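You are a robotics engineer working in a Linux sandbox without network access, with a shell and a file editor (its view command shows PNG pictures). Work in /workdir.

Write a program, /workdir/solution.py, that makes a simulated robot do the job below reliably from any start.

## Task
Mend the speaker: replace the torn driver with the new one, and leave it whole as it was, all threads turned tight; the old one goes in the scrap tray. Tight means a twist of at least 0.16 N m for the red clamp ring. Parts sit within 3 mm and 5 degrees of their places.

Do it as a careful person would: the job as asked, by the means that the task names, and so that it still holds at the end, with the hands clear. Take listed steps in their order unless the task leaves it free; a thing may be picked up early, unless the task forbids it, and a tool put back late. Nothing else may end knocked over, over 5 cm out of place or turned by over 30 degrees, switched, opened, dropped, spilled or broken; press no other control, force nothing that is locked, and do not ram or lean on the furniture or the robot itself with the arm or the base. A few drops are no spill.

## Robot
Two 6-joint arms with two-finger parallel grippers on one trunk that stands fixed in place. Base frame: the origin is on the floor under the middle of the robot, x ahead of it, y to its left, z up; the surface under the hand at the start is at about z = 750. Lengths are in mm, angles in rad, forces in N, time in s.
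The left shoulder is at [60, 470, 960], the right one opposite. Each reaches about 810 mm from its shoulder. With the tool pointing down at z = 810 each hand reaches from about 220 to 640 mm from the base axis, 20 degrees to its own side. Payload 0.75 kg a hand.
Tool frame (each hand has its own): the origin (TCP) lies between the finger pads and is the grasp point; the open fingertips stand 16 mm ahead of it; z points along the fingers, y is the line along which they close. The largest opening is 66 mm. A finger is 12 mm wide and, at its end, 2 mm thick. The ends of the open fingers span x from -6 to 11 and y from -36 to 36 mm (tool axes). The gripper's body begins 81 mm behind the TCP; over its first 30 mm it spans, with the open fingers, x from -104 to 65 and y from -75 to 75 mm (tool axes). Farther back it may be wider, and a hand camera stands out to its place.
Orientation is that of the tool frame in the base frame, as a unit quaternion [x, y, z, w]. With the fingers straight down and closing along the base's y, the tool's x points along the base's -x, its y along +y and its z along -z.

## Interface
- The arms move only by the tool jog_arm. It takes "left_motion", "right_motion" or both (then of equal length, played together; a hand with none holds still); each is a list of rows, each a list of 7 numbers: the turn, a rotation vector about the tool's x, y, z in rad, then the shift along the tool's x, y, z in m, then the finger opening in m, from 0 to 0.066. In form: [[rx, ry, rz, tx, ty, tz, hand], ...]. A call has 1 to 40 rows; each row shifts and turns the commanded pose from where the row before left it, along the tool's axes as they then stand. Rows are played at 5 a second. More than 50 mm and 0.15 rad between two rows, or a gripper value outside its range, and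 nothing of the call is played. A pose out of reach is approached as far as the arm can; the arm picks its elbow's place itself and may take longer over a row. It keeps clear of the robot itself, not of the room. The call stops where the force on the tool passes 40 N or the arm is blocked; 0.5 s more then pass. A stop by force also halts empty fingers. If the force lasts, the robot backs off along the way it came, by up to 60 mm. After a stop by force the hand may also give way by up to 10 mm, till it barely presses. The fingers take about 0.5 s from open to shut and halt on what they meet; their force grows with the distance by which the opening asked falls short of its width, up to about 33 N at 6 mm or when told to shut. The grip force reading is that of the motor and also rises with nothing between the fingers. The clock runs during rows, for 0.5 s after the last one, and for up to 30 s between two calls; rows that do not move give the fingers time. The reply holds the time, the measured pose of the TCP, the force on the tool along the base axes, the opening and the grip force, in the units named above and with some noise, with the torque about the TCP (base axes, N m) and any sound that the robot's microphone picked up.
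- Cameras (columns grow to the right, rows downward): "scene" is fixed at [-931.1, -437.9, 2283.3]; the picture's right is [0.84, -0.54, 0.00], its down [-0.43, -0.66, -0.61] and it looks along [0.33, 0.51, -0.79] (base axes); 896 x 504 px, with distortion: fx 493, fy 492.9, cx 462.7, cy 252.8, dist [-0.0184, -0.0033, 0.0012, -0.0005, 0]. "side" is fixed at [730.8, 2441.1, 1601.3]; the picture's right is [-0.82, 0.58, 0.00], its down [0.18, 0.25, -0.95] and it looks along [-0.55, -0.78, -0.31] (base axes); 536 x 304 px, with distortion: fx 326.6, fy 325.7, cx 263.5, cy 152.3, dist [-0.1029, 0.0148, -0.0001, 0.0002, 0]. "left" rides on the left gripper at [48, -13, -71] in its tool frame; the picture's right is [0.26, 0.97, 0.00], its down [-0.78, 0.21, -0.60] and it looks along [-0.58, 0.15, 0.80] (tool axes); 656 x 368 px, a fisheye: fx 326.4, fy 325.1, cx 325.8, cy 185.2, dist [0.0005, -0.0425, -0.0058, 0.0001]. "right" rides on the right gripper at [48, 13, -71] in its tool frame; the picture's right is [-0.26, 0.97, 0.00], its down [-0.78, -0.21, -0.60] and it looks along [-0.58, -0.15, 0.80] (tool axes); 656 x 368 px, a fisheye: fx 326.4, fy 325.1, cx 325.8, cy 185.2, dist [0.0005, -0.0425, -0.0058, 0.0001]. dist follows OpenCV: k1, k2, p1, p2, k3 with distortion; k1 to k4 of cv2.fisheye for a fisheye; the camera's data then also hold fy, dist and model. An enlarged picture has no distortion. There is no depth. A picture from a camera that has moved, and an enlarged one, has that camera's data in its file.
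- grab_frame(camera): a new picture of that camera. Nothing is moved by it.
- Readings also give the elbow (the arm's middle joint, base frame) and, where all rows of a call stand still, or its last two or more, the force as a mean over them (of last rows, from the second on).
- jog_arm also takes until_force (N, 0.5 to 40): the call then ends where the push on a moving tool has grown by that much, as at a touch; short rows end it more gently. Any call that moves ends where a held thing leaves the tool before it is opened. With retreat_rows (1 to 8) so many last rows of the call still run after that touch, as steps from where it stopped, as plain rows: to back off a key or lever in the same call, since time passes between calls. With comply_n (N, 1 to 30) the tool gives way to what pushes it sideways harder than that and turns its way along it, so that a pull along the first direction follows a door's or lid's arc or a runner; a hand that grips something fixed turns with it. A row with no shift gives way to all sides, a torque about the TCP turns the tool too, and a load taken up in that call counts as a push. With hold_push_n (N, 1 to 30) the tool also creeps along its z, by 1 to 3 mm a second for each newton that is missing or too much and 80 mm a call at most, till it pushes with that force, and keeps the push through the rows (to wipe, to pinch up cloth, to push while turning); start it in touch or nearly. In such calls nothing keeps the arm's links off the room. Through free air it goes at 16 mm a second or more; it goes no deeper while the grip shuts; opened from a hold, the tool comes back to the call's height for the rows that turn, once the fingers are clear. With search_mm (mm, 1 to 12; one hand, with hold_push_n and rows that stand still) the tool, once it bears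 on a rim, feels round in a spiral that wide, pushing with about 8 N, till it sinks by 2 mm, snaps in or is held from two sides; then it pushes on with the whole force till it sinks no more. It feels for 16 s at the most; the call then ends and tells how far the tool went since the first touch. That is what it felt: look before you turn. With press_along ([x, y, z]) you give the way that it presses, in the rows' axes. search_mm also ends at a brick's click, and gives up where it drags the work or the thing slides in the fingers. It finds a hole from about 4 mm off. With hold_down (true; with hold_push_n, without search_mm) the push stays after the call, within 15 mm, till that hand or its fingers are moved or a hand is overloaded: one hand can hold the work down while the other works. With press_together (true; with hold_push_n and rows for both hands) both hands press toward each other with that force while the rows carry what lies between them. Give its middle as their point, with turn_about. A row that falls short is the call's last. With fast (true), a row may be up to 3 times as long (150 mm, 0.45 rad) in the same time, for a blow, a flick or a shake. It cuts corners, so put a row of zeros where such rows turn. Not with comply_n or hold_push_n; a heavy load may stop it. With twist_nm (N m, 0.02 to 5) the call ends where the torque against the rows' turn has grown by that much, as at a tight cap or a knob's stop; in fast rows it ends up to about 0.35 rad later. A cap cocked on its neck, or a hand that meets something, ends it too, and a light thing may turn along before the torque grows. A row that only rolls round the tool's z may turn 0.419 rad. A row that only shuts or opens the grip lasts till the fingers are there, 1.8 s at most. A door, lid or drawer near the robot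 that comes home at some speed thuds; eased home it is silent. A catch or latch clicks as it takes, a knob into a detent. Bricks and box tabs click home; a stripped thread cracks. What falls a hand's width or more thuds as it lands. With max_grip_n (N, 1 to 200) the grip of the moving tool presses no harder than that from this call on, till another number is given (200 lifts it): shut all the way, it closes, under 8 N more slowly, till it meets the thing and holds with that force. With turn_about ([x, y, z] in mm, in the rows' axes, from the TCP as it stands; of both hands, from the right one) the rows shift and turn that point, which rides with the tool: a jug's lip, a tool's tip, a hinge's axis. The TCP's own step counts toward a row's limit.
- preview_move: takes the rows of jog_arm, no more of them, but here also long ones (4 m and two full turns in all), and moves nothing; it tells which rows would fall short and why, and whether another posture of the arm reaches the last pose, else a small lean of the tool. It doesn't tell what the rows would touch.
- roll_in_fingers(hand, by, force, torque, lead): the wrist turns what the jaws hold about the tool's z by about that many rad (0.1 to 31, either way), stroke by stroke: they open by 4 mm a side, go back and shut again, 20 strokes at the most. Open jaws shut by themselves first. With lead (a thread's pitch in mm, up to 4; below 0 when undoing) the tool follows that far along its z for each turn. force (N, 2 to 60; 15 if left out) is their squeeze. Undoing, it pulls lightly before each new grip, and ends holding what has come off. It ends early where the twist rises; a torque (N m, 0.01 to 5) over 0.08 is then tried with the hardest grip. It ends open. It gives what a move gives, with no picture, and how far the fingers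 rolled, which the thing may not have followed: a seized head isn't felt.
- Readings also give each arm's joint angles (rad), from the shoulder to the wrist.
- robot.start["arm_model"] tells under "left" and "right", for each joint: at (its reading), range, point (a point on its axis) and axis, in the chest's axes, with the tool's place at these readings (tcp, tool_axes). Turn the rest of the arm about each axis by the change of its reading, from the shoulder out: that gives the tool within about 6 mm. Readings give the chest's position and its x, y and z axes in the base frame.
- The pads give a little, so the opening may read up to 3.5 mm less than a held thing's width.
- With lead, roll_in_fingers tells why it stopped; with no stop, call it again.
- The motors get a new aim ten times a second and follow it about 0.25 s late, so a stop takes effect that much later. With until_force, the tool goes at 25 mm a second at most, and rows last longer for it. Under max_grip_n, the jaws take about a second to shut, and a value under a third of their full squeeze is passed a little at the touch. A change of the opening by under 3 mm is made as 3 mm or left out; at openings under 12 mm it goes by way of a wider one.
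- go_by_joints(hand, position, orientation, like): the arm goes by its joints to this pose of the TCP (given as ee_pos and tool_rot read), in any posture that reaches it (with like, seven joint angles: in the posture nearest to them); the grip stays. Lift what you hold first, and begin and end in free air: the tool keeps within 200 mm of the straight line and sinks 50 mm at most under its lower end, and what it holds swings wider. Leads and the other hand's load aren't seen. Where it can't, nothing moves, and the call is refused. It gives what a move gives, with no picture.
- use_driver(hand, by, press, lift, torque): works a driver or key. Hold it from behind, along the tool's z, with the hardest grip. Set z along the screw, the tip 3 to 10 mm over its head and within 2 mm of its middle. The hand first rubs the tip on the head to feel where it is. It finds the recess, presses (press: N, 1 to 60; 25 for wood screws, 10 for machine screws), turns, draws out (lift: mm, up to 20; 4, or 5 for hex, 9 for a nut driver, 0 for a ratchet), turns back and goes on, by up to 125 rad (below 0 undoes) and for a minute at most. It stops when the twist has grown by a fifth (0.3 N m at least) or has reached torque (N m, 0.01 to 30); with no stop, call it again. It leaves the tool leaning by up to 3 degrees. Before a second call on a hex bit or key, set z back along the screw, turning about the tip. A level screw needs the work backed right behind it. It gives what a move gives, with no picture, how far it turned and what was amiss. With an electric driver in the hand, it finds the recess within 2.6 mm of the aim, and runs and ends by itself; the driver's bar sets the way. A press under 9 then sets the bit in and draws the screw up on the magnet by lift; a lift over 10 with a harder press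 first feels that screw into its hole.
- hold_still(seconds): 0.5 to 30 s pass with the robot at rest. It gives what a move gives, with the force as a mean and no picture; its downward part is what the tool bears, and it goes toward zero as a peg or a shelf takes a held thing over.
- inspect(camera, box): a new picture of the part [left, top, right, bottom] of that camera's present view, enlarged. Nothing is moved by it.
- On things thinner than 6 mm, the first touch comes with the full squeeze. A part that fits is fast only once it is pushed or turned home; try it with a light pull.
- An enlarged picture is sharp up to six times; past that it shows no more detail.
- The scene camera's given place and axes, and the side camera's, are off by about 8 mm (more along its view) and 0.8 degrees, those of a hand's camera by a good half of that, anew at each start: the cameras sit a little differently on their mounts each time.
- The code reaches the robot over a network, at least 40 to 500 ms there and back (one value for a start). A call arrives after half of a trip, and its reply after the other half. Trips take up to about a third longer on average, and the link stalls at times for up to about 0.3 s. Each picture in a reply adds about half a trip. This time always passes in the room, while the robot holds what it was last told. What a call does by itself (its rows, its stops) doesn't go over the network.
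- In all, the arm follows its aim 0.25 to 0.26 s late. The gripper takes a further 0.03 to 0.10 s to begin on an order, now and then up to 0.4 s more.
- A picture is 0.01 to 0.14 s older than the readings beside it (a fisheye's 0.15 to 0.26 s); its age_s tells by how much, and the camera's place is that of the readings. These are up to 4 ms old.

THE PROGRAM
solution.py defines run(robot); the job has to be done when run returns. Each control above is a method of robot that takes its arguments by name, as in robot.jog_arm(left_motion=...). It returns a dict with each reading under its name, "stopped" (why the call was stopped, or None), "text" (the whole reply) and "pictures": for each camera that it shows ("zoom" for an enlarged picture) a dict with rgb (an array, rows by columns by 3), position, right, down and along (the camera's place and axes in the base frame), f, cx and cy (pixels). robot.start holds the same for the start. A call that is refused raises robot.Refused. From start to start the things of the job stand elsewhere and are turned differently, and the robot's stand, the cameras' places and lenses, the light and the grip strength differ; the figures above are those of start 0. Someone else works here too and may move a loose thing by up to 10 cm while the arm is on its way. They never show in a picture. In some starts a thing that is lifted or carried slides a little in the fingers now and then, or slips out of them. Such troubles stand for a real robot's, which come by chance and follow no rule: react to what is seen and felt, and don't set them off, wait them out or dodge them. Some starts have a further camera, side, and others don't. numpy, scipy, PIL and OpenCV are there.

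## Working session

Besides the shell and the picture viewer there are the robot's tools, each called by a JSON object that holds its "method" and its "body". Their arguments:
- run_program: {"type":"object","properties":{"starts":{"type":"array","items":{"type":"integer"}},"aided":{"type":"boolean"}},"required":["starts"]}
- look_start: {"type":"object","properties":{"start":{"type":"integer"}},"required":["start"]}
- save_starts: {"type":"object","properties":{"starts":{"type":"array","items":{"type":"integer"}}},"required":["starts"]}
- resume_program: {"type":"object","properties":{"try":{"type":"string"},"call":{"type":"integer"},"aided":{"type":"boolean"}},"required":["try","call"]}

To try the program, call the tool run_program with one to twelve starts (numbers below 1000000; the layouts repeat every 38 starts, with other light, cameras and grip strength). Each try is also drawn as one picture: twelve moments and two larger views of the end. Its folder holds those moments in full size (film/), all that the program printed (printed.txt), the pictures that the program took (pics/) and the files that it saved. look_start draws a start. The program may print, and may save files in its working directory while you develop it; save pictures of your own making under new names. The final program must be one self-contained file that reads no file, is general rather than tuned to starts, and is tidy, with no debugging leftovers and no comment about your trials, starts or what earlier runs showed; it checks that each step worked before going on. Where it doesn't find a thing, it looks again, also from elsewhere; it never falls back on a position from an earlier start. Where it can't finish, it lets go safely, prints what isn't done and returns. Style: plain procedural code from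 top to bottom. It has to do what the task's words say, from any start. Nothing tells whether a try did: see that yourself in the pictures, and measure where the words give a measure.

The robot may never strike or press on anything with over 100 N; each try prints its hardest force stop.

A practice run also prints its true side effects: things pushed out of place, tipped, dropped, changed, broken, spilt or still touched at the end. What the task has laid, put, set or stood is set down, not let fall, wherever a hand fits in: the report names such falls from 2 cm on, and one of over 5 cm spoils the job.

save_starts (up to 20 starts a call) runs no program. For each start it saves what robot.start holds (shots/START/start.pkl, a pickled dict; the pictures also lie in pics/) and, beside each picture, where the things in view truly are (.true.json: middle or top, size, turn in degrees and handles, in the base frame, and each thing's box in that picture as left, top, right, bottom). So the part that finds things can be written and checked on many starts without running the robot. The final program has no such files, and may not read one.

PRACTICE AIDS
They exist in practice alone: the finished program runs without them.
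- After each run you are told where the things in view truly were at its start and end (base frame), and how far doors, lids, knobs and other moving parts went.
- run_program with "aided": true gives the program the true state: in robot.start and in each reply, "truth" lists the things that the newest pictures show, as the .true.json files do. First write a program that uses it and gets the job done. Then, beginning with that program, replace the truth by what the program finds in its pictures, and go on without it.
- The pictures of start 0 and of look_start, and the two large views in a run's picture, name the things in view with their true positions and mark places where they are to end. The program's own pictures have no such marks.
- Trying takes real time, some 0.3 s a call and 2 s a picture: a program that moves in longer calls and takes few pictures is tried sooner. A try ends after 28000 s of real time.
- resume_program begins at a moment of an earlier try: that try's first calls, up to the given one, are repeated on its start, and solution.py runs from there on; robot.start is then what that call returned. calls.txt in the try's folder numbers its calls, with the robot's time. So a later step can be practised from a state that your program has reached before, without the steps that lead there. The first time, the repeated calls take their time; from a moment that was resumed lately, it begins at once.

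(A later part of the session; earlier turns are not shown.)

View /workdir/tmp/m_a.png

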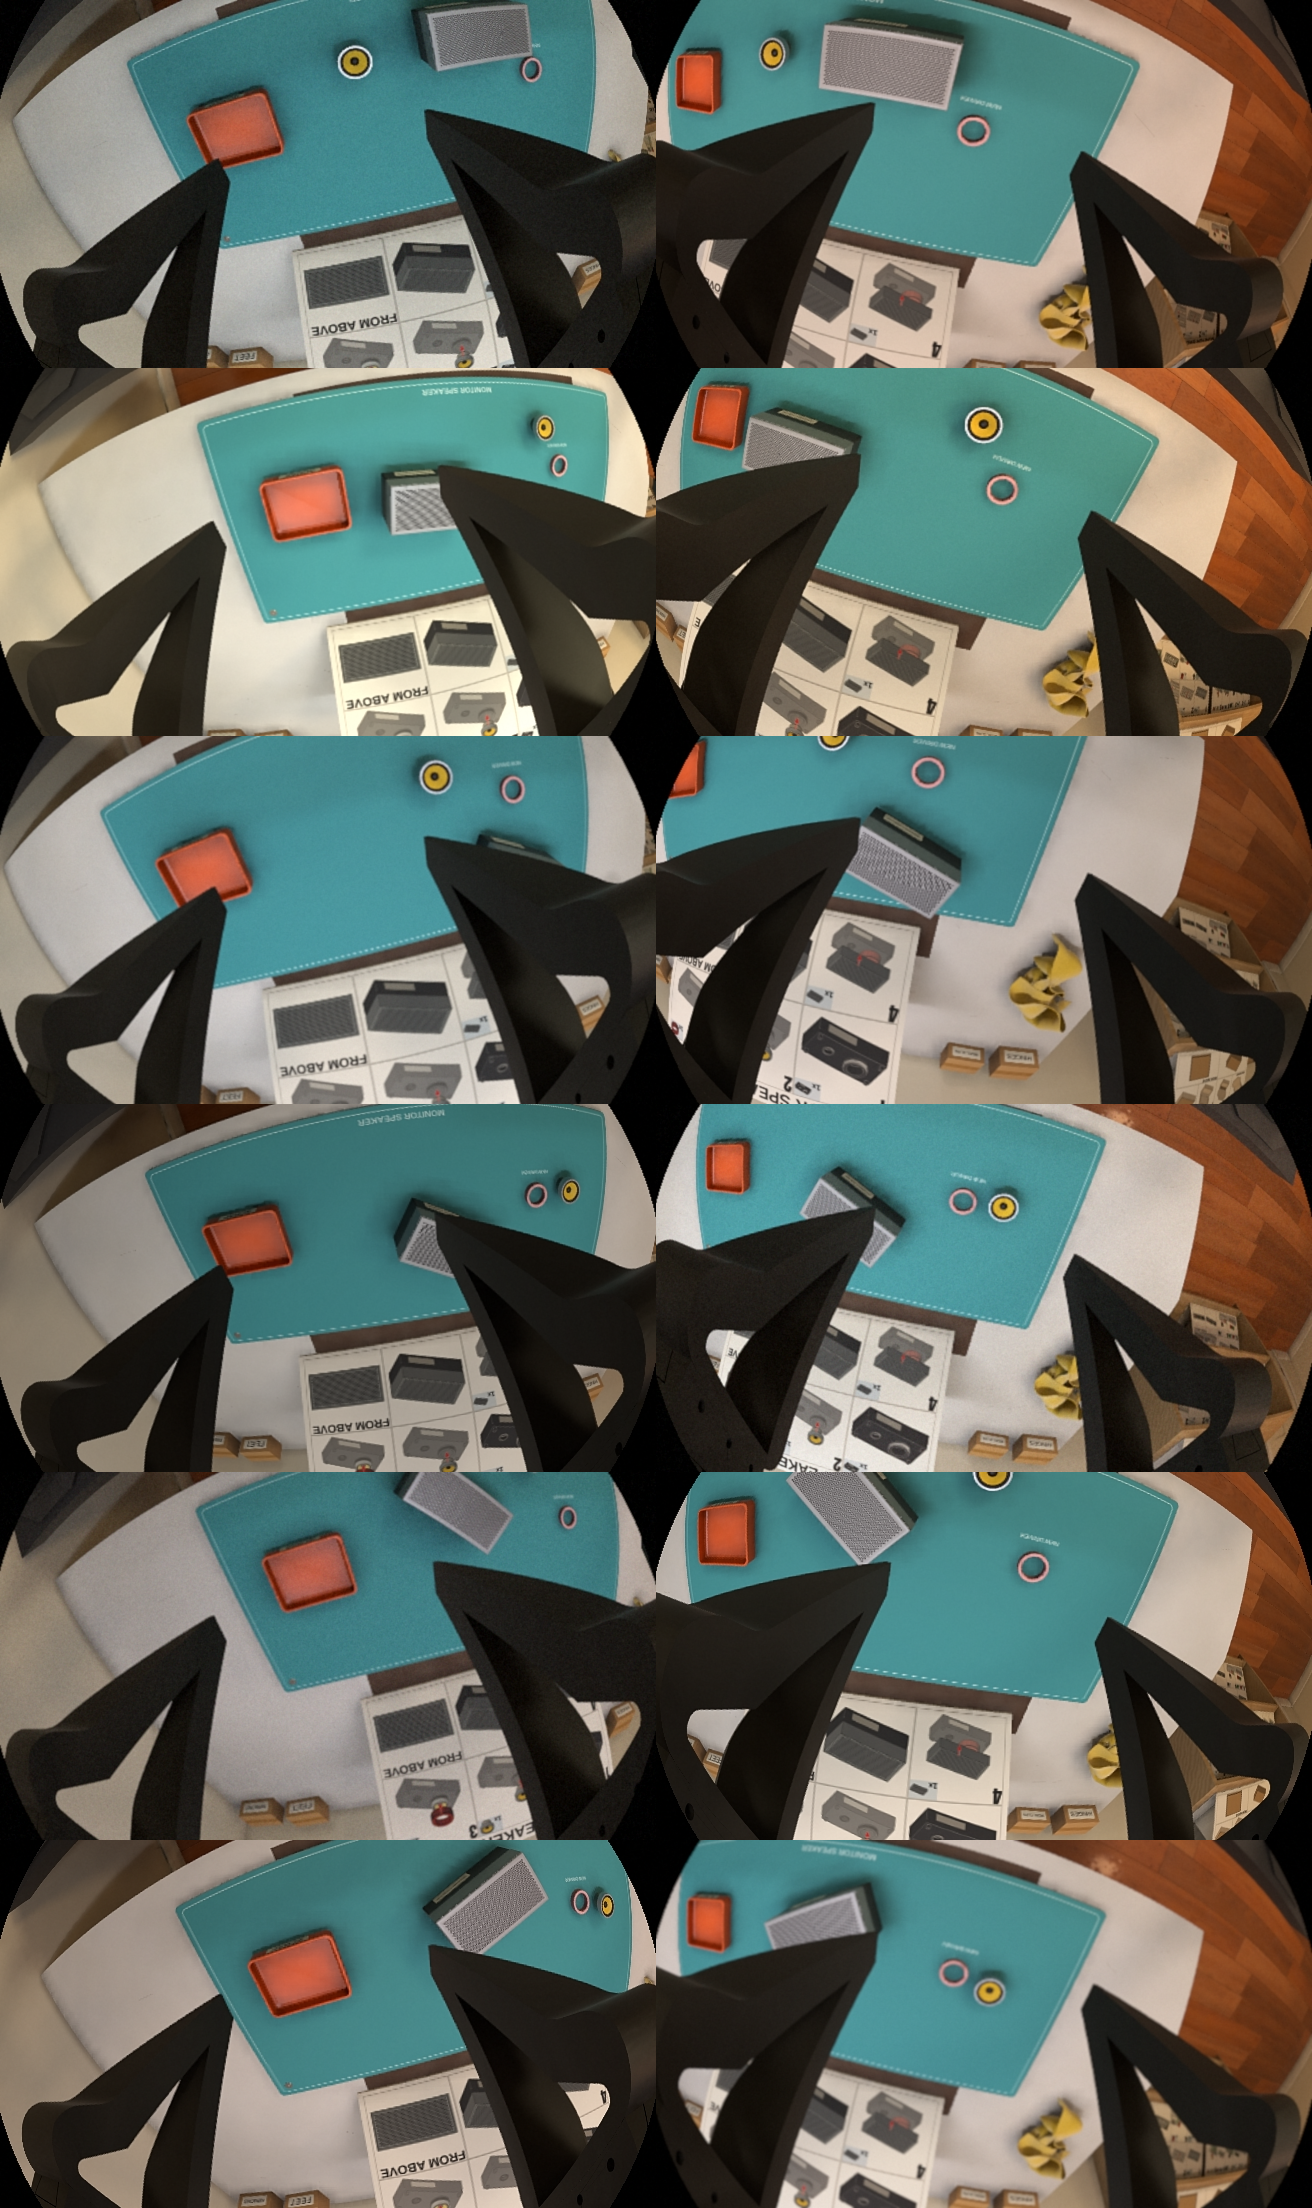

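```bash
cd /workdir; python3 -c "
import json,pickle,glob
for s in range(13,38):
    th={}
    for f in glob.glob(f'shots/{s}/pics/*.true.json'):
        for t in json.load(open(f))['things']: th[t['name']]=t
    d=pickle.load(open(f'shots/{s}/start.pkl','rb'))
    print(s, len(d['pictures']), [round(v) for v in d['left_ee_pos']], [round(v) for v in d['right_ee_pos']], d['arm_model']['left']['point'][1], '; '.join(f\"{n.split()[-1]} {[round(v) for v in t.get('centre',t.get('top',[0]))]} {t.get('yaw')}\" for n,t in th.items() if n not in ('scrap','grey speaker grille') and 'leaflet' not in n))
names={}
for f in glob.glob('shots/*/pics/*.true.json'):
    for t in json.load(open(f))['things']: names[t['name']]=t
for n,t in names.items(): print(t)
"
cat > solution.py <<'EOF'
import numpy as np, cv2
def run(robot):
    print(robot.start.keys())
    p=robot.start['pictures']['scene']
    for box in ([690,135,850,240],[720,140,800,200],[760,160,850,240],[640,220,720,290]):
        r=robot.inspect(camera='scene',box=box)
        print(r['text'])
        print({k:(v.shape if k=='rgb' else v) for k,v in r['pictures']['zoom'].items()})
    for cam,box in (('right',[290,215,520,368]),('left',[150,0,330,120]),('right',[320,30,390,95]),('left',[280,90,360,160])):
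        r=robot.inspect(camera=cam,box=box)
        print(r['text'])
        print({k:(v.shape if k=='rgb' else v) for k,v in r['pictures']['zoom'].items()})
EOF
```

```text
13 4 [456, 318, 1020] [281, -69, 1048] [60.0, 470.0, 0.0] housing [494, 101, 777] -125.0; driver [396, 193, 769] -168.0; board [437, -14, 758] -88.0; tray [413, -225, 768] -88.0; cloth [704, 422, 772] None
14 4 [393, 240, 1048] [337, -110, 1032] [60.0, 470.0, 0.0] housing [454, 36, 777] -124.0; driver [501, 167, 769] 164.0; tray [403, -215, 768] -92.0; board [439, -6, 758] -92.0; cloth [704, 422, 772] None
15 4 [334, 117, 1037] [308, -177, 1103] [60.0, 470.0, 0.0] housing [388, -17, 777] -113.0; driver [346, 178, 769] 126.0; board [430, -5, 758] -91.0; tray [396, -215, 768] -91.0
16 4 [276, 92, 1054] [370, -196, 1029] [60.0, 470.0, 0.0] housing [355, -15, 777] -121.0; driver [358, 199, 769] 62.0; tray [408, -222, 768] -89.0; board [433, -11, 758] -89.0
17 4 [328, 134, 1027] [322, -146, 1003] [60.0, 470.0, 0.0] housing [360, -42, 777] -117.0; driver [344, 197, 769] 104.0; tray [414, -212, 768] -89.0; board [442, -2, 758] -89.0
18 4 [314, 163, 1059] [338, -103, 978] [60.0, 470.0, 0.0] housing [388, 45, 777] -71.0; driver [455, 211, 769] 51.0; tray [418, -215, 768] -90.0; board [448, -5, 758] -90.0
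19 4 [311, 169, 1079] [335, -115, 1003] [60.0, 470.0, 0.0] housing [393, 69, 777] -125.0; driver [375, -40, 769] 24.0; tray [410, -211, 768] -90.0; board [440, -1, 758] -90.0
20 4 [390, 149, 978] [325, -140, 1039] [60.0, 470.0, 0.0] housing [469, -47, 777] -126.0; driver [375, 197, 769] 90.0; board [435, 4, 758] -89.0; tray [408, -207, 768] -89.0
21 4 [329, 131, 1027] [336, -112, 1050] [60.0, 470.0, 0.0] housing [464, 77, 777] -49.0; driver [364, -50, 769] 9.0; tray [407, -206, 768] -90.0; board [436, 4, 758] -90.0
22 4 [332, 122, 1023] [335, -114, 1036] [60.0, 470.0, 0.0] housing [413, 30, 777] -80.0; driver [328, 63, 769] -101.0; tray [418, -215, 768] -90.0; board [448, -5, 758] -90.0
23 4 [348, 66, 999] [399, -288, 1005] [60.0, 470.0, 0.0] housing [421, -69, 777] -137.0; driver [328, 147, 769] 121.0; tray [414, -223, 768] -89.0; board [439, -12, 758] -89.0
24 4 [350, 54, 977] [381, -338, 1103] [60.0, 470.0, 0.0] housing [380, -92, 777] -43.0; driver [475, 52, 769] -115.0; board [448, -105, 758] -90.0; tray [418, -315, 768] -90.0
25 4 [344, 84, 978] [322, -147, 1013] [60.0, 470.0, 0.0] housing [454, -31, 777] -38.0; driver [329, 174, 769] -27.0; board [431, -64, 758] -90.0; tray [400, -274, 768] -90.0
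26 4 [308, 175, 1101] [347, -72, 1024] [60.0, 470.0, 0.0] housing [524, 143, 777] -126.0; driver [367, 177, 769] -177.0; board [448, -5, 758] -90.0; tray [418, -215, 768] -90.0
27 4 [400, 385, 1003] [353, -17, 976] [60.0, 470.0, 0.0] housing [488, 190, 777] -72.0; driver [370, 89, 769] 85.0; board [438, -13, 758] -90.0; tray [409, -223, 768] -90.0; cloth [704, 422, 772] None
28 4 [334, 117, 1025] [277, -85, 1053] [60.0, 470.0, 0.0] housing [412, 12, 777] -72.0; driver [359, 176, 769] 60.0; board [448, -55, 758] -90.0; tray [418, -265, 768] -90.0
29 4 [370, 195, 1028] [338, -106, 1001] [60.0, 470.0, 0.0] housing [512, 94, 777] -116.0; driver [320, 36, 769] 84.0; tray [407, -210, 768] -90.0; board [435, 0, 758] -90.0
30 4 [351, 50, 1022] [345, -236, 1067] [60.0, 470.0, 0.0] housing [471, -95, 777] -99.0; driver [329, 41, 769] -79.0; board [441, -16, 758] -90.0; tray [410, -226, 768] -90.0
31 4 [390, 231, 1046] [327, -136, 1050] [60.0, 470.0, 0.0] housing [406, 28, 777] -101.0; driver [363, 201, 769] 105.0; tray [418, -215, 768] -90.0; board [448, -5, 758] -90.0
32 4 [327, 137, 1005] [276, -90, 1052] [60.0, 470.0, 0.0] housing [485, 57, 777] -59.0; driver [467, 180, 769] -164.0; board [438, -4, 758] -90.0; tray [408, -214, 768] -90.0
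33 4 [354, 18, 976] [380, -364, 999] [60.0, 470.0, 0.0] housing [405, -137, 777] -116.0; driver [317, 13, 769] -79.0; tray [408, -306, 768] -90.0; board [438, -96, 758] -90.0
34 4 [380, 262, 1055] [344, -83, 1006] [60.0, 470.0, 0.0] housing [523, 91, 777] -70.0; driver [429, 204, 769] 135.0; board [448, -5, 758] -90.0; tray [418, -215, 768] -90.0
35 4 [342, 92, 977] [260, -128, 1094] [60.0, 470.0, 0.0] housing [398, -58, 777] -52.0; driver [335, 180, 769] 21.0; board [448, -5, 758] -90.0; tray [418, -215, 768] -90.0
36 4 [314, 166, 1084] [346, -70, 1018] [60.0, 470.0, 0.0] housing [515, 106, 777] -109.0; driver [348, 209, 769] -157.0; board [448, -5, 758] -90.0; tray [418, -215, 768] -90.0
37 4 [318, 155, 1034] [320, -152, 1020] [60.0, 470.0, 0.0] housing [449, 26, 777] -96.0; driver [476, 163, 769] -149.0; tray [404, -218, 768] -92.0; board [440, -9, 758] -92.0
{'name': 'black speaker housing', 'centre': [523.0, 91.0, 777.0], 'size': [120.0, 60.0, 40.0], 'yaw': -70.0, 'tilt': 0, 'foot_top_z': [757.0, 797.0], 'box': [105, 66, 205, 113]}
{'name': 'new driver', 'centre': [429.0, 204.0, 769.0], 'size': [36.0, 36.0, 24.0], 'yaw': 135.0, 'tilt': 0, 'foot_top_z': [757.0, 781.0], 'box': [231, 26, 266, 61]}
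{'name': 'grey speaker grille', 'centre': [523.0, 91.0, 800.0], 'size': [120.0, 60.0, 26.0], 'yaw': -70.0, 'tilt': 0, 'foot_top_z': [787.0, 813.0], 'box': [94, 75, 195, 126]}
{'name': 'scrap', 'top': [418.0, -215.0, 761.0], 'size': [94.0, 74.0], 'yaw': -90.0}
{'name': 'teal kit board', 'centre': [448.0, -5.0, 758.0], 'size': [640.0, 320.0, 16.0], 'yaw': -90.0, 'tilt': 0, 'foot_top_z': [750.0, 766.0], 'box': [-14, -138, 395, 181]}
{'name': 'scrap tray', 'centre': [418.0, -215.0, 768.0], 'size': [100.0, 80.0, 22.0], 'yaw': -90.0, 'tilt': 0, 'foot_top_z': [757.0, 779.0], 'box': [0, -17, 58, 75]}
{'name': 'leaflet', 'centre': [743.0, -18.0, 883.0], 'size': [420.0, 193.0, 265.0], 'yaw': -89.0, 'tilt': 0, 'foot_top_z': [750.0, 1015.0], 'box': [25, 127, 239, 390]}
{'name': 'yellow cloth', 'centre': [704.0, 422.0, 772.0], 'corners': [[591.0, 396.0, 764.0], [594.0, 391.0, 751.0], [792.0, 422.0, 773.0], [775.0, 496.0, 752.0]], 'top_z': 826.0, 'own_corners': [[594.0, 391.0, 751.0], [717.0, 386.0, 751.0], [748.0, 503.0, 751.0], [675.0, 368.0, 772.0]], 'lies_open': 0.18, 'box': [337, 179, 410, 288]}
```

{"method": "run_program", "body": {"starts": [0], "aided": true}}

```text
start 0: the program ran to its end; ended at 1 s after 8 calls; force stops 0; side effects: none; picture: runs/003_start0/film.png
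truly, at the start (base frame, mm): black speaker housing middle [356.0, 71.0, 777.0], turned -88.0 degrees; new driver middle [371.0, -64.0, 769.0], turned -63.0 degrees; grey speaker grille middle [356.0, 71.0, 800.0], turned -88.0 degrees; scrap top [418.0, -215.0, 761.0], turned -90.0 degrees; teal kit board middle [448.0, -5.0, 758.0], turned -90.0 degrees; scrap tray middle [418.0, -215.0, 768.0], turned -90.0 degrees
truly, at the end (base frame, mm): black speaker housing middle [356.0, 71.0, 777.0], turned -88.0 degrees; new driver middle [371.0, -64.0, 769.0], turned -63.0 degrees; grey speaker grille middle [356.0, 71.0, 800.0], turned -88.0 degrees; scrap top [418.0, -215.0, 761.0], turned -90.0 degrees; teal kit board middle [448.0, -5.0, 758.0], turned -90.0 degrees; scrap tray middle [418.0, -215.0, 768.0], turned -90.0 degrees
ht_elbow', 'chest position', 'chest axes', 'truth', 'pictures', 'arm_model'])
4.72 times; it has an f, cx and cy of its own
{'position': array([-931.1, -437.9, 2283.3]), 'right': array([ 0.8387, -0.5446,  0.    ]), 'down': array([-0.4312, -0.664 , -0.6109]), 'along': array([ 0.3327,  0.5123, -0.7917]), 'f': 2326.3, 'cx': -1019.8, 'cy': 566.9, 'age_s': 0.035, 'rgb': (506, 896, 3)}
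8.26 times; it has an f, cx and cy of its own
{'position': array([-931.1, -437.9, 2283.3]), 'right': array([ 0.8387, -0.5446,  0.    ]), 'down': array([-0.4312, -0.664 , -0.6109]), 'along': array([ 0.3327,  0.5123, -0.7917]), 'f': 4071.0, 'cx': -2031.6, 'cy': 945.8, 'age_s': 0.041, 'rgb': (506, 896, 3)}
6.20 times; it has an f, cx and cy of its own
{'position': array([-931.1, -437.9, 2283.3]), 'right': array([ 0.8387, -0.5446,  0.    ]), 'down': array([-0.4312, -0.664 , -0.6109]), 'along': array([ 0.3327,  0.5123, -0.7917]), 'f': 3056.5, 'cx': -1700.7, 'cy': 586.7, 'age_s': 0.038, 'rgb': (506, 896, 3)}
7.18 times; it has an f, cx and cy of its own
{'position': array([-931.1, -437.9, 2283.3]), 'right': array([ 0.8387, -0.5446,  0.    ]), 'down': array([-0.4312, -0.664 , -0.6109]), 'along': array([ 0.3327,  0.5123, -0.7917]), 'f': 3540.0, 'cx': -1120.2, 'cy': 238.1, 'age_s': 0.044, 'rgb': (506, 896, 3)}
2.16 times; it has an f, cx and cy of its own
{'position': array([ 290.9,  -87.4, 1110.9]), 'right': array([ 0.2537,  0.9672, -0.0107]), 'down': array([ 0.7807, -0.1982,  0.5926]), 'along': array([ 0.5711, -0.1587, -0.8054]), 'f': 704.6, 'cx': 87.4, 'cy': 26.8, 'age_s': 0.165, 'rgb': (656, 656, 3)}
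2.79 times; it has an f, cx and cy of its own
{'position': array([ 278.5,  124.3, 1074.5]), 'right': array([-0.2564,  0.9665,  0.0107]), 'down': array([0.7804, 0.2005, 0.5922]), 'along': array([ 0.5702,  0.1602, -0.8057]), 'f': 910.9, 'cx': 642.4, 'cy': 760.3, 'age_s': 0.232, 'rgb': (656, 656, 3)}
7.50 times; it has an f, cx and cy of its own
{'position': array([ 290.9,  -87.4, 1110.9]), 'right': array([ 0.2537,  0.9672, -0.0107]), 'down': array([ 0.7807, -0.1983,  0.5926]), 'along': array([ 0.5711, -0.1587, -0.8054]), 'f': 2447.2, 'cx': 85.7, 'cy': 1321.1, 'age_s': 0.158, 'rgb': (656, 656, 3)}
7.50 times; it has an f, cx and cy of its own
{'position': array([ 278.5,  124.3, 1074.5]), 'right': array([-0.2565,  0.9665,  0.0107]), 'down': array([0.7804, 0.2006, 0.5922]), 'along': array([ 0.5702,  0.1602, -0.8057]), 'f': 2447.2, 'cx': 373.8, 'cy': 794.7, 'age_s': 0.225, 'rgb': (656, 656, 3)}
```

```bash
cd /workdir; ls -R runs/003_start0; cat runs/003_start0/calls.txt
```

```text
runs/003_start0:
calls.txt
film
film.png
pics
printed.txt
solution.py

runs/003_start0/film:
00_0s.png
01_0s.png
02_0s.png
03_0s.png
04_0s.png
05_0s.png
06_1s.png
07_1s.png
08_1s.png
09_1s.png
10_1s.png
11_1s.png

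runs/003_start0/pics:
000_left.json
000_left.png
000_right.json
000_right.png
000_scene.json
000_scene.png
000_side.json
000_side.png
001_zoom.json
001_zoom.png
002_zoom.json
002_zoom.png
003_zoom.json
003_zoom.png
004_zoom.json
004_zoom.png
005_zoom.json
005_zoom.png
006_zoom.json
006_zoom.png
007_zoom.json
007_zoom.png
008_zoom.json
008_zoom.png
1 0.1 s inspect
2 0.2 s inspect
3 0.4 s inspect
4 0.5 s inspect
5 0.6 s inspect
6 0.8 s inspect
7 0.9 s inspect
8 1.0 s inspect
```

View /workdir/runs/003_start0/pics/001_zoom.png

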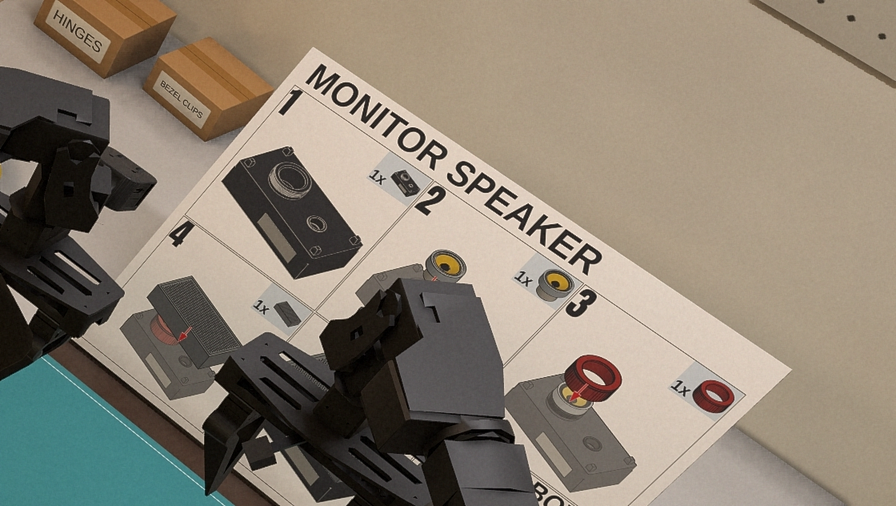

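View /workdir/runs/003_start0/pics/005_zoom.png

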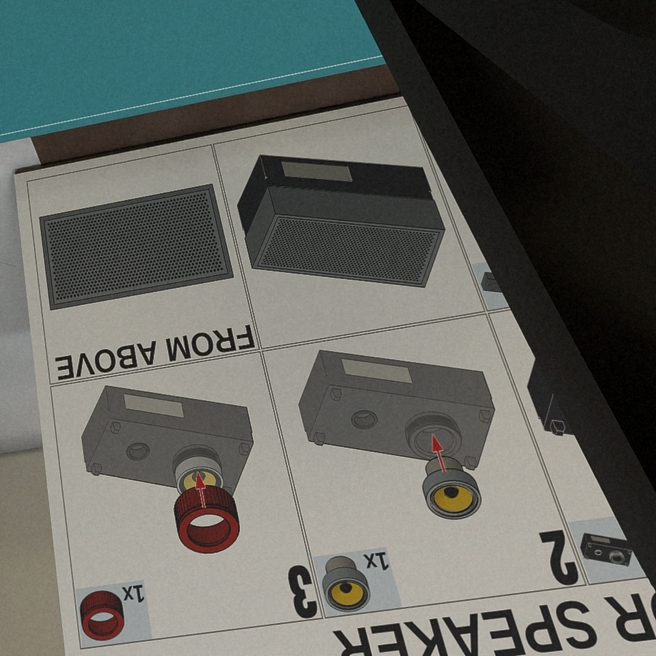

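View /workdir/runs/003_start0/pics/006_zoom.png

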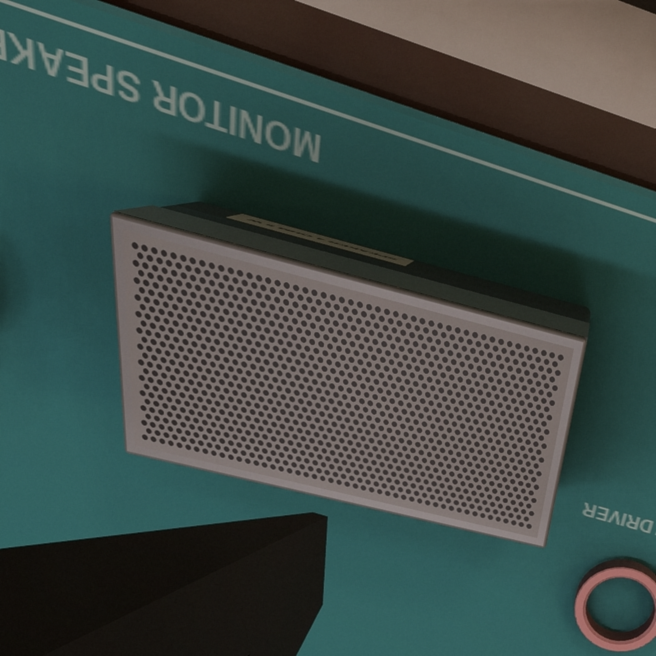

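View /workdir/runs/003_start0/film.png

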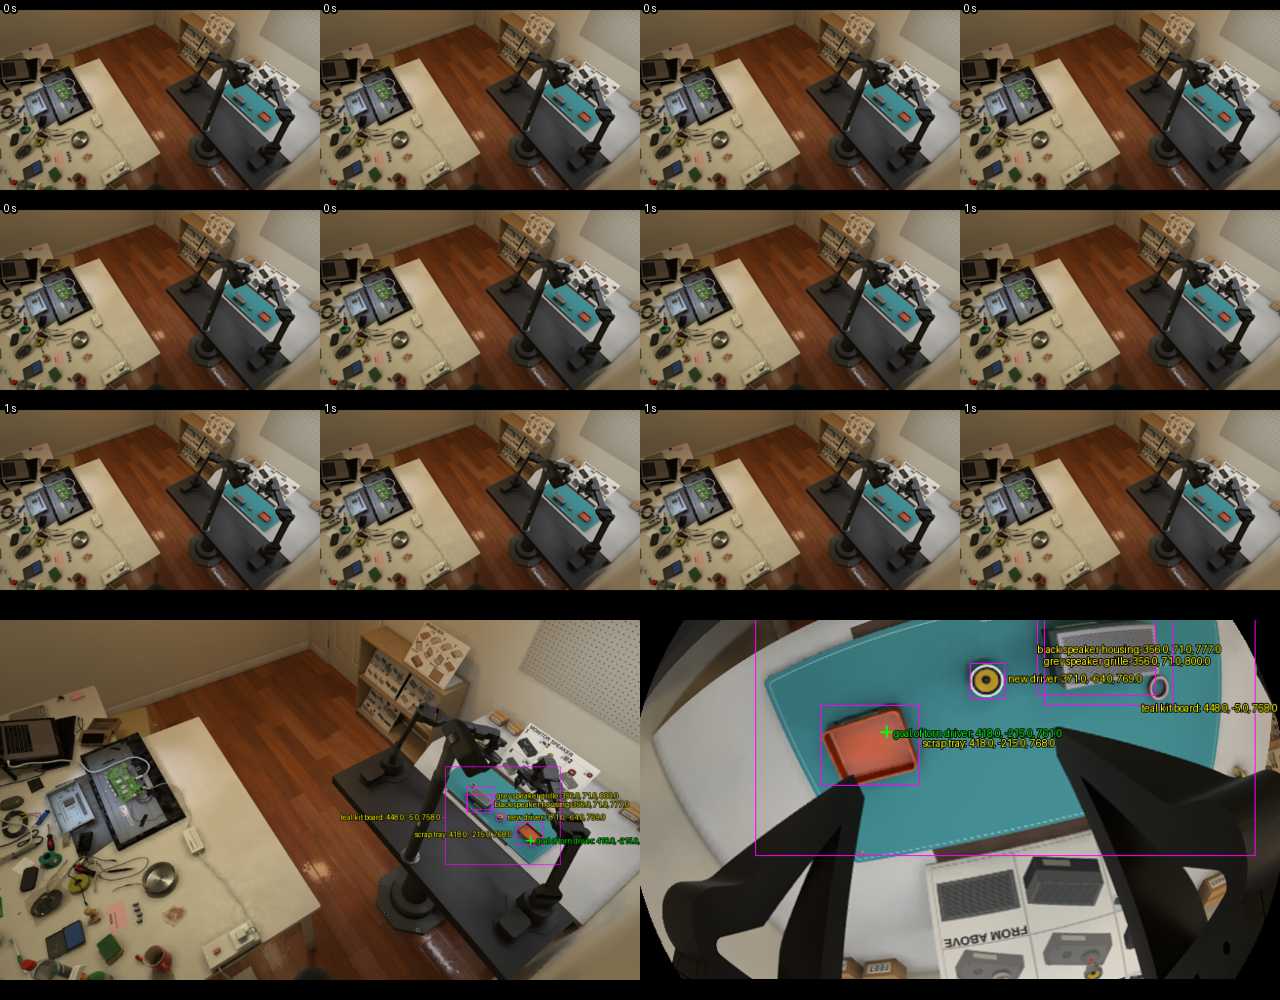

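```bash
cd /workdir; cat > base.py <<'EOF'
import numpy as np, cv2, pickle
from scipy.spatial.transform import Rotation as Rot
np.set_printoptions(precision=2, suppress=True, linewidth=170)
LOG=[]
S={}
def rv(v): return Rot.from_rotvec(v).as_matrix()
def vr(R): return Rot.from_matrix(R).as_rotvec()
def take(r,tag=''):
    if 'left_ee_pos' in r: S['r']=r
    LOG.append((tag,r))
    return r
def pose(h):
    r=S['r']; return np.array(r[h+'_ee_pos'],float), Rot.from_quat(r[h+'_tool_rot']).as_matrix()
def down(yaw,tilt=0):
    """tool z down, tool -x along heading yaw; tilt leans the fingers toward the heading"""
    R=rv([0,0,yaw])@np.diag([-1.,1,-1])
    return R@rv([0,-tilt,0])
def init(robot):
    S['robot']=robot; take(robot.start,'start')
    S['cmd']={h:pose(h) for h in ('left','right')}
    S['gap']={h:S['r'][h+'_finger_gap'] if S['r'][h+'_finger_force']<3 else 0 for h in ('left','right')}
def rows(h,p1,R1,step=30,astep=0.12,n=None):
    p0,R0=S['cmd'][h]
    w=vr(R0.T@R1)
    if n is None: n=max(1,int(np.ceil(max(np.linalg.norm(p1-p0)/step,np.linalg.norm(w)/astep))))
    out=[];R=R0
    for i in range(n):
        out.append([*(w/n),*(R.T@(p1-p0)/n/1000),S['gap'][h]/1000]); R=R@rv(w/n)
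    return [[float(v) for v in r] for r in out]
def go(h,p1,R1,step=30,astep=0.12,still=0,tag='',**kw):
    p1=np.array(p1,float)
    rs=rows(h,p1,R1,step,astep)+[[0,0,0,0,0,0,S['gap'][h]/1000]]*still
    r=take(S['robot'].jog_arm(**{h+'_motion':rs},**kw),tag)
    S['cmd'][h]=(p1,R1)
    p,R=pose(h)
    print(tag,h,'t',r['time'],'cmd',p1,'err',p-p1,'rot',np.degrees(vr(R@R1.T)),'F',r[h+'_force'],'T',r[h+'_torque'],'gap',r[h+'_finger_gap'],r[h+'_finger_force'],r['stopped'] or '',list(r.get('pictures',{})))
    return r
def grip(h,g,**kw):
    S['gap'][h]=g
    return go(h,*S['cmd'][h],tag='grip',**kw)
def snap(c,tag=''):
    r=S['robot'].grab_frame(camera=c); take(r,tag); return r
def zoom(c,box,tag=''):
    r=S['robot'].inspect(camera=c,box=box); take(r,tag); return r
def truth(name):
    for t,r in LOG[::-1]:
        for th in r.get('truth') or []:
            if th['name']==name: return th
def dump():
    pickle.dump(LOG,open('log.pkl','wb'))
EOF
cat > e1.py <<'EOF'
def run(robot):
    init(robot)
    try:
        g=truth('grey speaker grille'); print(robot.start['truth'])
        c=np.array(g['centre']); yaw=np.radians(g['yaw'])
        r=go('right',[330,-300,1000],down(0.6),tag='park')
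        print(r['text']); print(r.keys())
        R=down(yaw)
        r=robot.preview_move(left_motion=rows('left',c+[0,0,130],R)); print(r)
        go('left',c+[0,0,130],R,tag='over')
        go('left',c+[0,0,130],R,tag='same',still=3)
        r=snap('left'); print(r.keys(), r['text'])
        zoom('left',[150,0,500,350])
        go('left',c+[0,0,70],R,tag='down')
        snap('left')
        for ax in range(3):
            for sgn in (1,-1):
                for k in range(6):
                    p=S['cmd']['left'][0].copy(); p[ax]+=sgn*1.5
                    go('left',p,R,tag=f'step{ax}{sgn}')
        snap('left')
        for g_ in (50,36,20,0,66):
            grip('left',g_); snap('left')
    finally: dump()
EOF
cat base.py e1.py > solution.py
```

```text
(no output)
```

{"method": "run_program", "body": {"starts": [0], "aided": true}}

```text
start 0: the program ran to its end; ended at 42 s after 55 calls; force stops 0; side effects: none; picture: runs/004_start0/film.png
truly, at the start (base frame, mm): black speaker housing middle [356.0, 71.0, 777.0], turned -88.0 degrees; new driver middle [371.0, -64.0, 769.0], turned -63.0 degrees; grey speaker grille middle [356.0, 71.0, 800.0], turned -88.0 degrees; scrap top [418.0, -215.0, 761.0], turned -90.0 degrees; teal kit board middle [448.0, -5.0, 758.0], turned -90.0 degrees; scrap tray middle [418.0, -215.0, 768.0], turned -90.0 degrees
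truly, at the end (base frame, mm): black speaker housing middle [356.0, 71.0, 777.0], turned -88.0 degrees; new driver middle [371.0, -64.0, 769.0], turned -63.0 degrees; grey speaker grille middle [356.0, 71.0, 800.0], turned -88.0 degrees; scrap top [418.0, -215.0, 761.0], turned -90.0 degrees; teal kit board middle [448.0, -5.0, 758.0], turned -90.0 degrees; scrap tray middle [418.0, -215.0, 768.0], turned -90.0 degrees; leaflet middle [738.0, -5.0, 883.0], turned -90.0 degrees
.21, -0.16, -0.01] gap 66.0 0.1  []
step21 left t 27.7 cmd [356.   71.  871.5] err [ 0.2  2.5 -5.3] rot [ 0.64  0.34 -0.22] F [-6.0, 8.2, -3.3] T [-0.22, -0.14, -0.02] gap 66.0 0.0  []
step21 left t 28.5 cmd [356.  71. 873.] err [ 0.   2.6 -6.4] rot [ 0.64  0.34 -0.22] F [-5.2, 7.9, -3.7] T [-0.21, -0.13, -0.02] gap 66.0 0.0  []
step21 left t 29.2 cmd [356.   71.  874.5] err [-0.3  3.  -7.5] rot [ 0.8   0.5  -0.22] F [-3.3, 4.7, -3.0] T [-0.24, -0.14, -0.02] gap 66.0 0.0  []
step21 left t 30.0 cmd [356.  71. 876.] err [-0.1  2.5 -7.3] rot [ 0.88  0.42 -0.22] F [-4.1, 7.6, -3.4] T [-0.24, -0.19, -0.01] gap 66.0 0.1  []
step21 left t 30.8 cmd [356.   71.  877.5] err [ 0.   2.3 -8.5] rot [ 0.8   0.5  -0.22] F [-1.3, 2.2, -3.9] T [-0.17, -0.14, -0.04] gap 66.0 0.1  []
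step21 left t 31.6 cmd [356.  71. 879.] err [-0.6  3.1 -9.5] rot [ 1.12  0.67 -0.22] F [-3.4, 5.5, -4.3] T [-0.18, -0.2, -0.04] gap 66.0 0.0  []
step2-1 left t 32.4 cmd [356.   71.  877.5] err [-0.5  2.9 -7.7] rot [ 0.96  0.67 -0.22] F [-1.7, 4.3, -3.2] T [0.03, 0.0, 0.01] gap 66.0 0.1  []
step2-1 left t 33.2 cmd [356.  71. 876.] err [-0.5  2.6 -6. ] rot [ 0.96  0.5  -0.22] F [-1.7, 2.4, -1.9] T [0.21, 0.16, -0.02] gap 66.0 0.0  []
step2-1 left t 34.0 cmd [356.   71.  874.5] err [-0.4  2.2 -4.6] rot [ 0.88  0.42 -0.22] F [-1.5, 0.8, -1.8] T [0.23, 0.14, -0.02] gap 66.0 0.0  []
step2-1 left t 34.8 cmd [356.  71. 873.] err [ 0.7  1.2 -2.8] rot [ 0.56  0.25 -0.22] F [0.8, -1.9, 0.4] T [0.21, 0.15, 0.0] gap 66.0 0.1  []
step2-1 left t 35.5 cmd [356.   71.  871.5] err [ 1.1  0.2 -1.3] rot [ 0.24  0.09 -0.22] F [1.3, -2.6, 1.3] T [0.2, 0.11, -0.05] gap 66.0 0.1  []
step2-1 left t 36.3 cmd [356.  71. 870.] err [ 1.4 -0.3  0.1] rot [ 0.16  0.   -0.22] F [4.1, -3.7, 1.3] T [0.23, 0.19, -0.04] gap 66.0 0.1  []
grip left t 37.4 cmd [356.  71. 870.] err [ 1.3 -0.2 -1.2] rot [ 0.08 -0.08 -0.22] F [5.2, -6.7, 2.5] T [0.17, 0.26, -0.03] gap 49.9 0.1  []
grip left t 38.5 cmd [356.  71. 870.] err [ 1.   0.  -1.3] rot [ 0.24 -0.08 -0.22] F [-0.4, 0.1, -0.9] T [-0.16, -0.19, -0.03] gap 36.1 0.1  []
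grip left t 39.6 cmd [356.  71. 870.] err [ 1.1 -0.2 -1.4] rot [ 0.08 -0.08 -0.38] F [3.6, -5.0, 1.8] T [0.17, 0.18, 0.02] gap 20.0 0.0  []
grip left t 40.8 cmd [356.  71. 870.] err [ 0.4  0.6 -1.3] rot [ 0.4   0.09 -0.3 ] F [-5.8, 7.2, -2.3] T [-0.15, -0.19, -0.02] gap 0.0 25.9  []
grip left t 42.1 cmd [356.  71. 870.] err [ 0.4  0.4 -1.2] rot [ 0.24  0.09 -0.22] F [0.0, 0.2, 0.7] T [0.11, 0.21, -0.02] gap 65.8 0.1  []
```

```bash
cd /workdir; ls runs/004_start0 runs/004_start0/pics; head -c 9000 runs/004_start0/printed.txt | tail -n +2
```

```text
runs/004_start0:
calls.txt
film
film.png
log.pkl
pics
printed.txt
solution.py

runs/004_start0/pics:
000_left.json
000_left.png
000_right.json
000_right.png
000_scene.json
000_scene.png
000_side.json
000_side.png
006_left.json
006_left.png
007_zoom.json
007_zoom.png
009_left.json
009_left.png
051_left.json
051_left.png
054_left.json
054_left.png
056_left.json
056_left.png
058_left.json
058_left.png
060_left.json
060_left.png
062_left.json
062_left.png
park right t 2.0 cmd [ 330. -300. 1000.] err [ 0.6  2.1 -3.1] rot [-0.02  0.83 -0.41] F [9.4, 6.4, 2.6] T [-0.2, 0.2, -0.03] gap 66.0 0.0  []
time: 2.0
left_ee_pos: [326.2, 137.7, 1003.5]
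left_tool_rot: [0.0, 1.0, 0.004, -0.004]
left_force: [-1.0, 1.4, -1.3]
left_torque: [-0.05, -0.06, 0.01]
left_finger_gap: 66.0
left_finger_force: 0.0
left_joint angles: [0.895, 0.243, 0.0, 1.44, 0.002, 1.47, 0.894]
left_elbow: [141.1, 369.2, 1236.9]
right_ee_pos: [330.6, -297.9, 996.9]
right_tool_rot: [-0.292, 0.956, 0.002, -0.007]
right_force: [9.4, 6.4, 2.6]
right_torque: [-0.2, 0.2, -0.03]
right_finger_gap: 66.0
right_finger_force: 0.0
right_joint angles: [0.562, -0.094, 0.0, 1.894, 0.007, 1.356, -0.033]
right_elbow: [86.0, -453.0, 1264.0]
right joints allow a turn about the tool's z of: [2.967, -2.967]
chest position: [0.1, -0.1, 960.0]
chest axes: [[1.0, 0.0, 0.0], [0.0, 1.0, 0.0], [0.0, 0.0, 1.0]]
dict_keys(['stopped', 'text', 'time', 'left_ee_pos', 'left_tool_rot', 'left_force', 'left_torque', 'left_finger_gap', 'left_finger_force', 'left_joint angles', 'left_elbow', 'right_ee_pos', 'right_tool_rot', 'right_force', 'right_torque', 'right_finger_gap', 'right_finger_force', 'right_joint angles', 'right_elbow', "right joints allow a turn about the tool's z of", 'chest position', 'chest axes', 'truth', 'pictures'])
{'stopped': None, 'text': 'every row is in reach', 'every row is in reach': '', 'truth': [{'name': 'black speaker housing', 'centre': [356.0, 71.0, 777.0], 'size': [120.0, 60.0, 40.0], 'yaw': -88.0, 'tilt': 0, 'foot_top_z': [757.0, 797.0]}, {'name': 'new driver', 'centre': [371.0, -64.0, 769.0], 'size': [36.0, 36.0, 24.0], 'yaw': -63.0, 'tilt': 0, 'foot_top_z': [757.0, 781.0]}, {'name': 'grey speaker grille', 'centre': [356.0, 71.0, 800.0], 'size': [120.0, 60.0, 26.0], 'yaw': -88.0, 'tilt': 0, 'foot_top_z': [787.0, 813.0]}, {'name': 'scrap', 'top': [418.0, -215.0, 761.0], 'size': [94.0, 74.0], 'yaw': -90.0}, {'name': 'scrap tray', 'centre': [418.0, -215.0,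 768.0], 'size': [100.0, 80.0, 22.0], 'yaw': -90.0, 'tilt': 0, 'foot_top_z': [757.0, 779.0]}, {'name': 'teal kit board', 'centre': [448.0, -5.0, 758.0], 'size': [640.0, 320.0, 16.0], 'yaw': -90.0, 'tilt': 0, 'foot_top_z': [750.0, 766.0]}], 'pictures': {}}
over left t 5.3 cmd [356.  71. 930.] err [-0.7  2.7  3.3] rot [ 0.   -0.16  0.75] F [-10.1, 12.3, -2.8] T [0.21, 0.18, 0.03] gap 66.0 0.0  []
same left t 6.7 cmd [356.  71. 930.] err [-0.2  2.   3.4] rot [ 0.01 -0.32  0.11] F [-8.2, 12.3, -2.6] T [0.04, -0.04, -0.02] gap 66.0 0.1  []
dict_keys(['stopped', 'text', 'taken', 'truth', 'pictures']) taken
down left t 7.9 cmd [356.  71. 870.] err [ 2.2 -2.1  9.5] rot [-0.56 -0.58 -0.06] F [2.3, -2.7, 3.4] T [0.23, 0.08, -0.02] gap 66.0 0.1  []
step01 left t 8.8 cmd [357.5  71.  870. ] err [ 0.8 -2.1  7.2] rot [-0.56 -0.58 -0.06] F [-1.1, 0.1, 5.0] T [0.21, 0.1, 0.02] gap 66.0 0.0  []
step01 left t 9.6 cmd [359.  71. 870.] err [-0.2 -1.5  5.5] rot [-0.32 -0.49 -0.22] F [-7.4, 7.2, 1.0] T [-0.13, -0.16, 0.02] gap 66.0 0.0  []
step01 left t 10.4 cmd [360.5  71.  870. ] err [-1.  -0.8  4.2] rot [-0.24 -0.41 -0.22] F [-8.8, 11.1, -0.6] T [-0.1, -0.17, 0.0] gap 66.0 0.1  []
step01 left t 11.2 cmd [362.  71. 870.] err [-1.1 -0.3  4.1] rot [-0.24 -0.41 -0.06] F [-9.5, 11.8, -1.6] T [-0.18, -0.2, 0.0] gap 66.0 0.0  []
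step01 left t 12.0 cmd [363.5  71.  870. ] err [-1.1 -0.7  4. ] rot [-0.16 -0.33 -0.06] F [-10.1, 11.7, -1.4] T [-0.21, -0.2, -0.01] gap 66.0 0.0  []
step01 left t 12.8 cmd [365.  71. 870.] err [-1.8 -0.7  3.5] rot [-0.16 -0.33 -0.06] F [-9.8, 11.9, -0.4] T [-0.13, -0.18, 0.01] gap 66.0 0.1  []
step0-1 left t 13.5 cmd [363.5  71.  870. ] err [ 0.3 -0.5  4. ] rot [-0.16 -0.33 -0.06] F [-2.9, 3.9, 1.4] T [0.09, 0.02, -0.03] gap 66.0 0.1  []
step0-1 left t 14.3 cmd [362.  71. 870.] err [ 1.8 -0.5  3.9] rot [-0.08 -0.24 -0.06] F [-0.2, 0.8, 2.6] T [0.13, 0.09, -0.03] gap 66.0 0.0  []
step0-1 left t 15.1 cmd [360.5  71.  870. ] err [ 2.5 -0.5  2.9] rot [-0.08 -0.24 -0.06] F [4.4, -5.0, 2.6] T [0.23, 0.11, -0.03] gap 66.0 0.0  []
step0-1 left t 15.9 cmd [359.  71. 870.] err [ 3.2 -0.3  1.5] rot [ 0.   -0.16 -0.06] F [4.9, -5.6, 3.6] T [0.22, 0.13, -0.04] gap 66.0 0.1  []
step0-1 left t 16.7 cmd [357.5  71.  870. ] err [ 3.5 -0.2  0.2] rot [ 0.   -0.16 -0.22] F [5.5, -6.7, 2.6] T [0.21, 0.12, -0.04] gap 66.0 0.1  []
step0-1 left t 17.5 cmd [356.  71. 870.] err [ 3.  -0.3 -1.3] rot [ 0.24 -0.08 -0.22] F [5.6, -6.3, 1.2] T [0.11, 0.05, -0.02] gap 66.0 0.1  []
step11 left t 18.3 cmd [356.   72.5 870. ] err [ 1.6 -0.7 -2.9] rot [ 0.4   0.09 -0.22] F [6.3, -8.1, 0.5] T [0.23, 0.13, 0.0] gap 66.0 0.2  []
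step11 left t 19.0 cmd [356.  74. 870.] err [ 0.9 -1.2 -4.6] rot [ 0.56  0.25 -0.22] F [6.4, -9.9, 0.1] T [0.21, 0.16, -0.02] gap 66.0 0.1  []
step11 left t 19.8 cmd [356.   75.5 870. ] err [ 0.  -1.2 -6.6] rot [ 0.64  0.34 -0.22] F [7.5, -10.5, 0.2] T [0.2, 0.12, 0.03] gap 66.0 0.0  []
step11 left t 20.6 cmd [356.  77. 870.] err [-0.5 -1.2 -8.4] rot [ 0.88  0.42 -0.22] F [7.6, -11.7, -0.8] T [0.2, 0.16, 0.01] gap 66.0 0.1  []
step11 left t 21.4 cmd [356.   78.5 870. ] err [ -1.1  -0.5 -10.3] rot [ 1.12  0.67 -0.06] F [8.8, -13.0, -2.2] T [0.24, 0.16, 0.02] gap 66.0 0.0  []
step11 left t 22.2 cmd [356.  80. 870.] err [ -1.1   0.1 -12. ] rot [ 1.2   0.75 -0.06] F [9.7, -14.2, -2.0] T [0.23, 0.14, 0.06] gap 66.0 0.1  []
step1-1 left t 23.0 cmd [356.   78.5 870. ] err [ -1.1   1.7 -11.9] rot [ 1.2   0.75 -0.06] F [8.3, -11.4, -2.5] T [0.12, 0.05, -0.02] gap 66.0 0.0  []
step1-1 left t 23.8 cmd [356.  77. 870.] err [ -1.1   3.2 -11.8] rot [ 1.2   0.75 -0.06] F [2.6, -2.4, -3.6] T [-0.07, -0.06, -0.02] gap 66.0 0.0  []
step1-1 left t 24.5 cmd [356.   75.5 870. ] err [ -1.2   4.4 -11.4] rot [ 1.2   0.75 -0.06] F [-2.6, 4.2, -4.8] T [-0.14, -0.21, -0.04] gap 66.0 0.1  []
step1-1 left t 25.3 cmd [356.  74. 870.] err [-0.1  3.3 -8.4] rot [ 0.96  0.5  -0.22] F [-5.1, 6.6, -3.5] T [-0.19, -0.19, -0.05] gap 66.0 0.2  []
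step1-1 left t 26.1 cmd [356.   72.5 870. ] err [-0.4  3.7 -7.6] rot [ 0.88  0.42 -0.22] F [-4.5, 7.8, -3.6] T [-0.22, -0.17, -0.04] gap 66.0 0.0  []
step1-1 left t 26.9 cmd [356.  71. 870.] err [ 0.   3.3 -5.6] rot [ 0.64  0.34 -0.22] F [-4.4, 8.3, -2.6] T [-0.21, -0.16, -0.01] gap 66.0 0.1  []
step21 left t 27.7 cmd [356.   71.  871.5] err [ 0.2  2.5 -5.3] rot [ 0.64  0.34 -0.22] F [-6.0, 8.2, -3.3] T [-0.22, -0.14, -0.02] gap 66.0 0.0  []
step21 left t 28.5 cmd [356.  71. 873.] err [ 0.   2.6 -6.4] rot [ 0.64  0.34 -0.22] F [-5.2, 7.9, -3.7] T [-0.21, -0.13, -0.02] gap 66.0 0.0  []
step21 left t 29.2 cmd [356.   71.  874.5] err [-0.3  3.  -7.5] rot [ 0.8   0.5  -0.22] F [-3.3, 4.7, -3.0] T [-0.24, -0.14, -0.02] gap 66.0 0.0  []
step21 left t 30.0 cmd [356.  71. 876.] err [-0.1  2.5 -7.3] rot [ 0.88  0.42 -0.22] F [-4.1, 7.6, -3.4] T [-0.24, -0.19, -0.01] gap 66.0 0.1  []
step21 left t 30.8 cmd [356.   71.  877.5] err [ 0.   2.3 -8.5] rot [ 0.8   0.5  -0.22] F [-1.3, 2.2, -3.9] T [-0.17, -0.14, -0.04] gap 66.0 0.1  []
step21 left t 31.6 cmd [356.  71. 879.] err [-0.6  3.1 -9.5] rot [ 1.12  0.67 -0.22] F [-3.4, 5.5, -4.3] T [-0.18, -0.2, -0.04] gap 66.0 0.0  []
step2-1 left t 32.4 cmd [356.   71.  877.5] err [-0.5  2.9 -7.7] rot [ 0.96  0.67 -0.22] F [-1.7, 4.3, -3.2] T [0.03, 0.0, 0.01] gap 66.0 0.1  []
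step2-1 left t 33.2 cmd [356.  71. 876.] err [-0.5  2.6 -6. ] rot [ 0.96  0.5  -0.22] F [-1.7, 2.4, -1.9] T [0.21, 0.16, -0.02] gap 66.0 0.0  []
step2-1 left t 34.0 cmd [356.   71.  874.5] err [-0.4  2.2 -4.6] rot [ 0.88  0.42 -0.22] F [-1.5, 0.8, -1.8] T [0.23, 0.14, -0.02] gap 66.0 0.0  []
step2-1 left t 34.8 cmd [356.  71. 873.] err [ 0.7  1.2 -2.8] rot [ 0.56  0.25 -0.22] F [0.8, -1.9, 0.4] T [0.21, 0.15, 0.0] gap 66.0 0.1  []
step2-1 left t 35.5 cmd [356.   71.  871.5] err [ 1.1  0.2 -1.3] rot [ 0.24  0.09 -0.22] F [1.3, -2.6, 1.3] T [0.2, 0.11, -0.05] gap 66.0 0.1  []
step2-1 left t 36.3 cmd [356.  71. 870.] err [ 1.4 -0.3  0.1] rot [ 0.16  0.   -0.22] F [4.1, -3.7, 1.3] T [0.23, 0.19, -0.04] gap 66.0 0.1  []
grip left t 37.4 cmd [356.  71. 870.] err [ 1.3 -0.2 -1.2] rot [ 0.08 -0.08 -0.22] F [5.2, -6.7, 2.5] T [0.17, 0.26, -0.03] gap 49.9 0.1  []
grip left t 38.5 cmd [356.  71. 870.]
```

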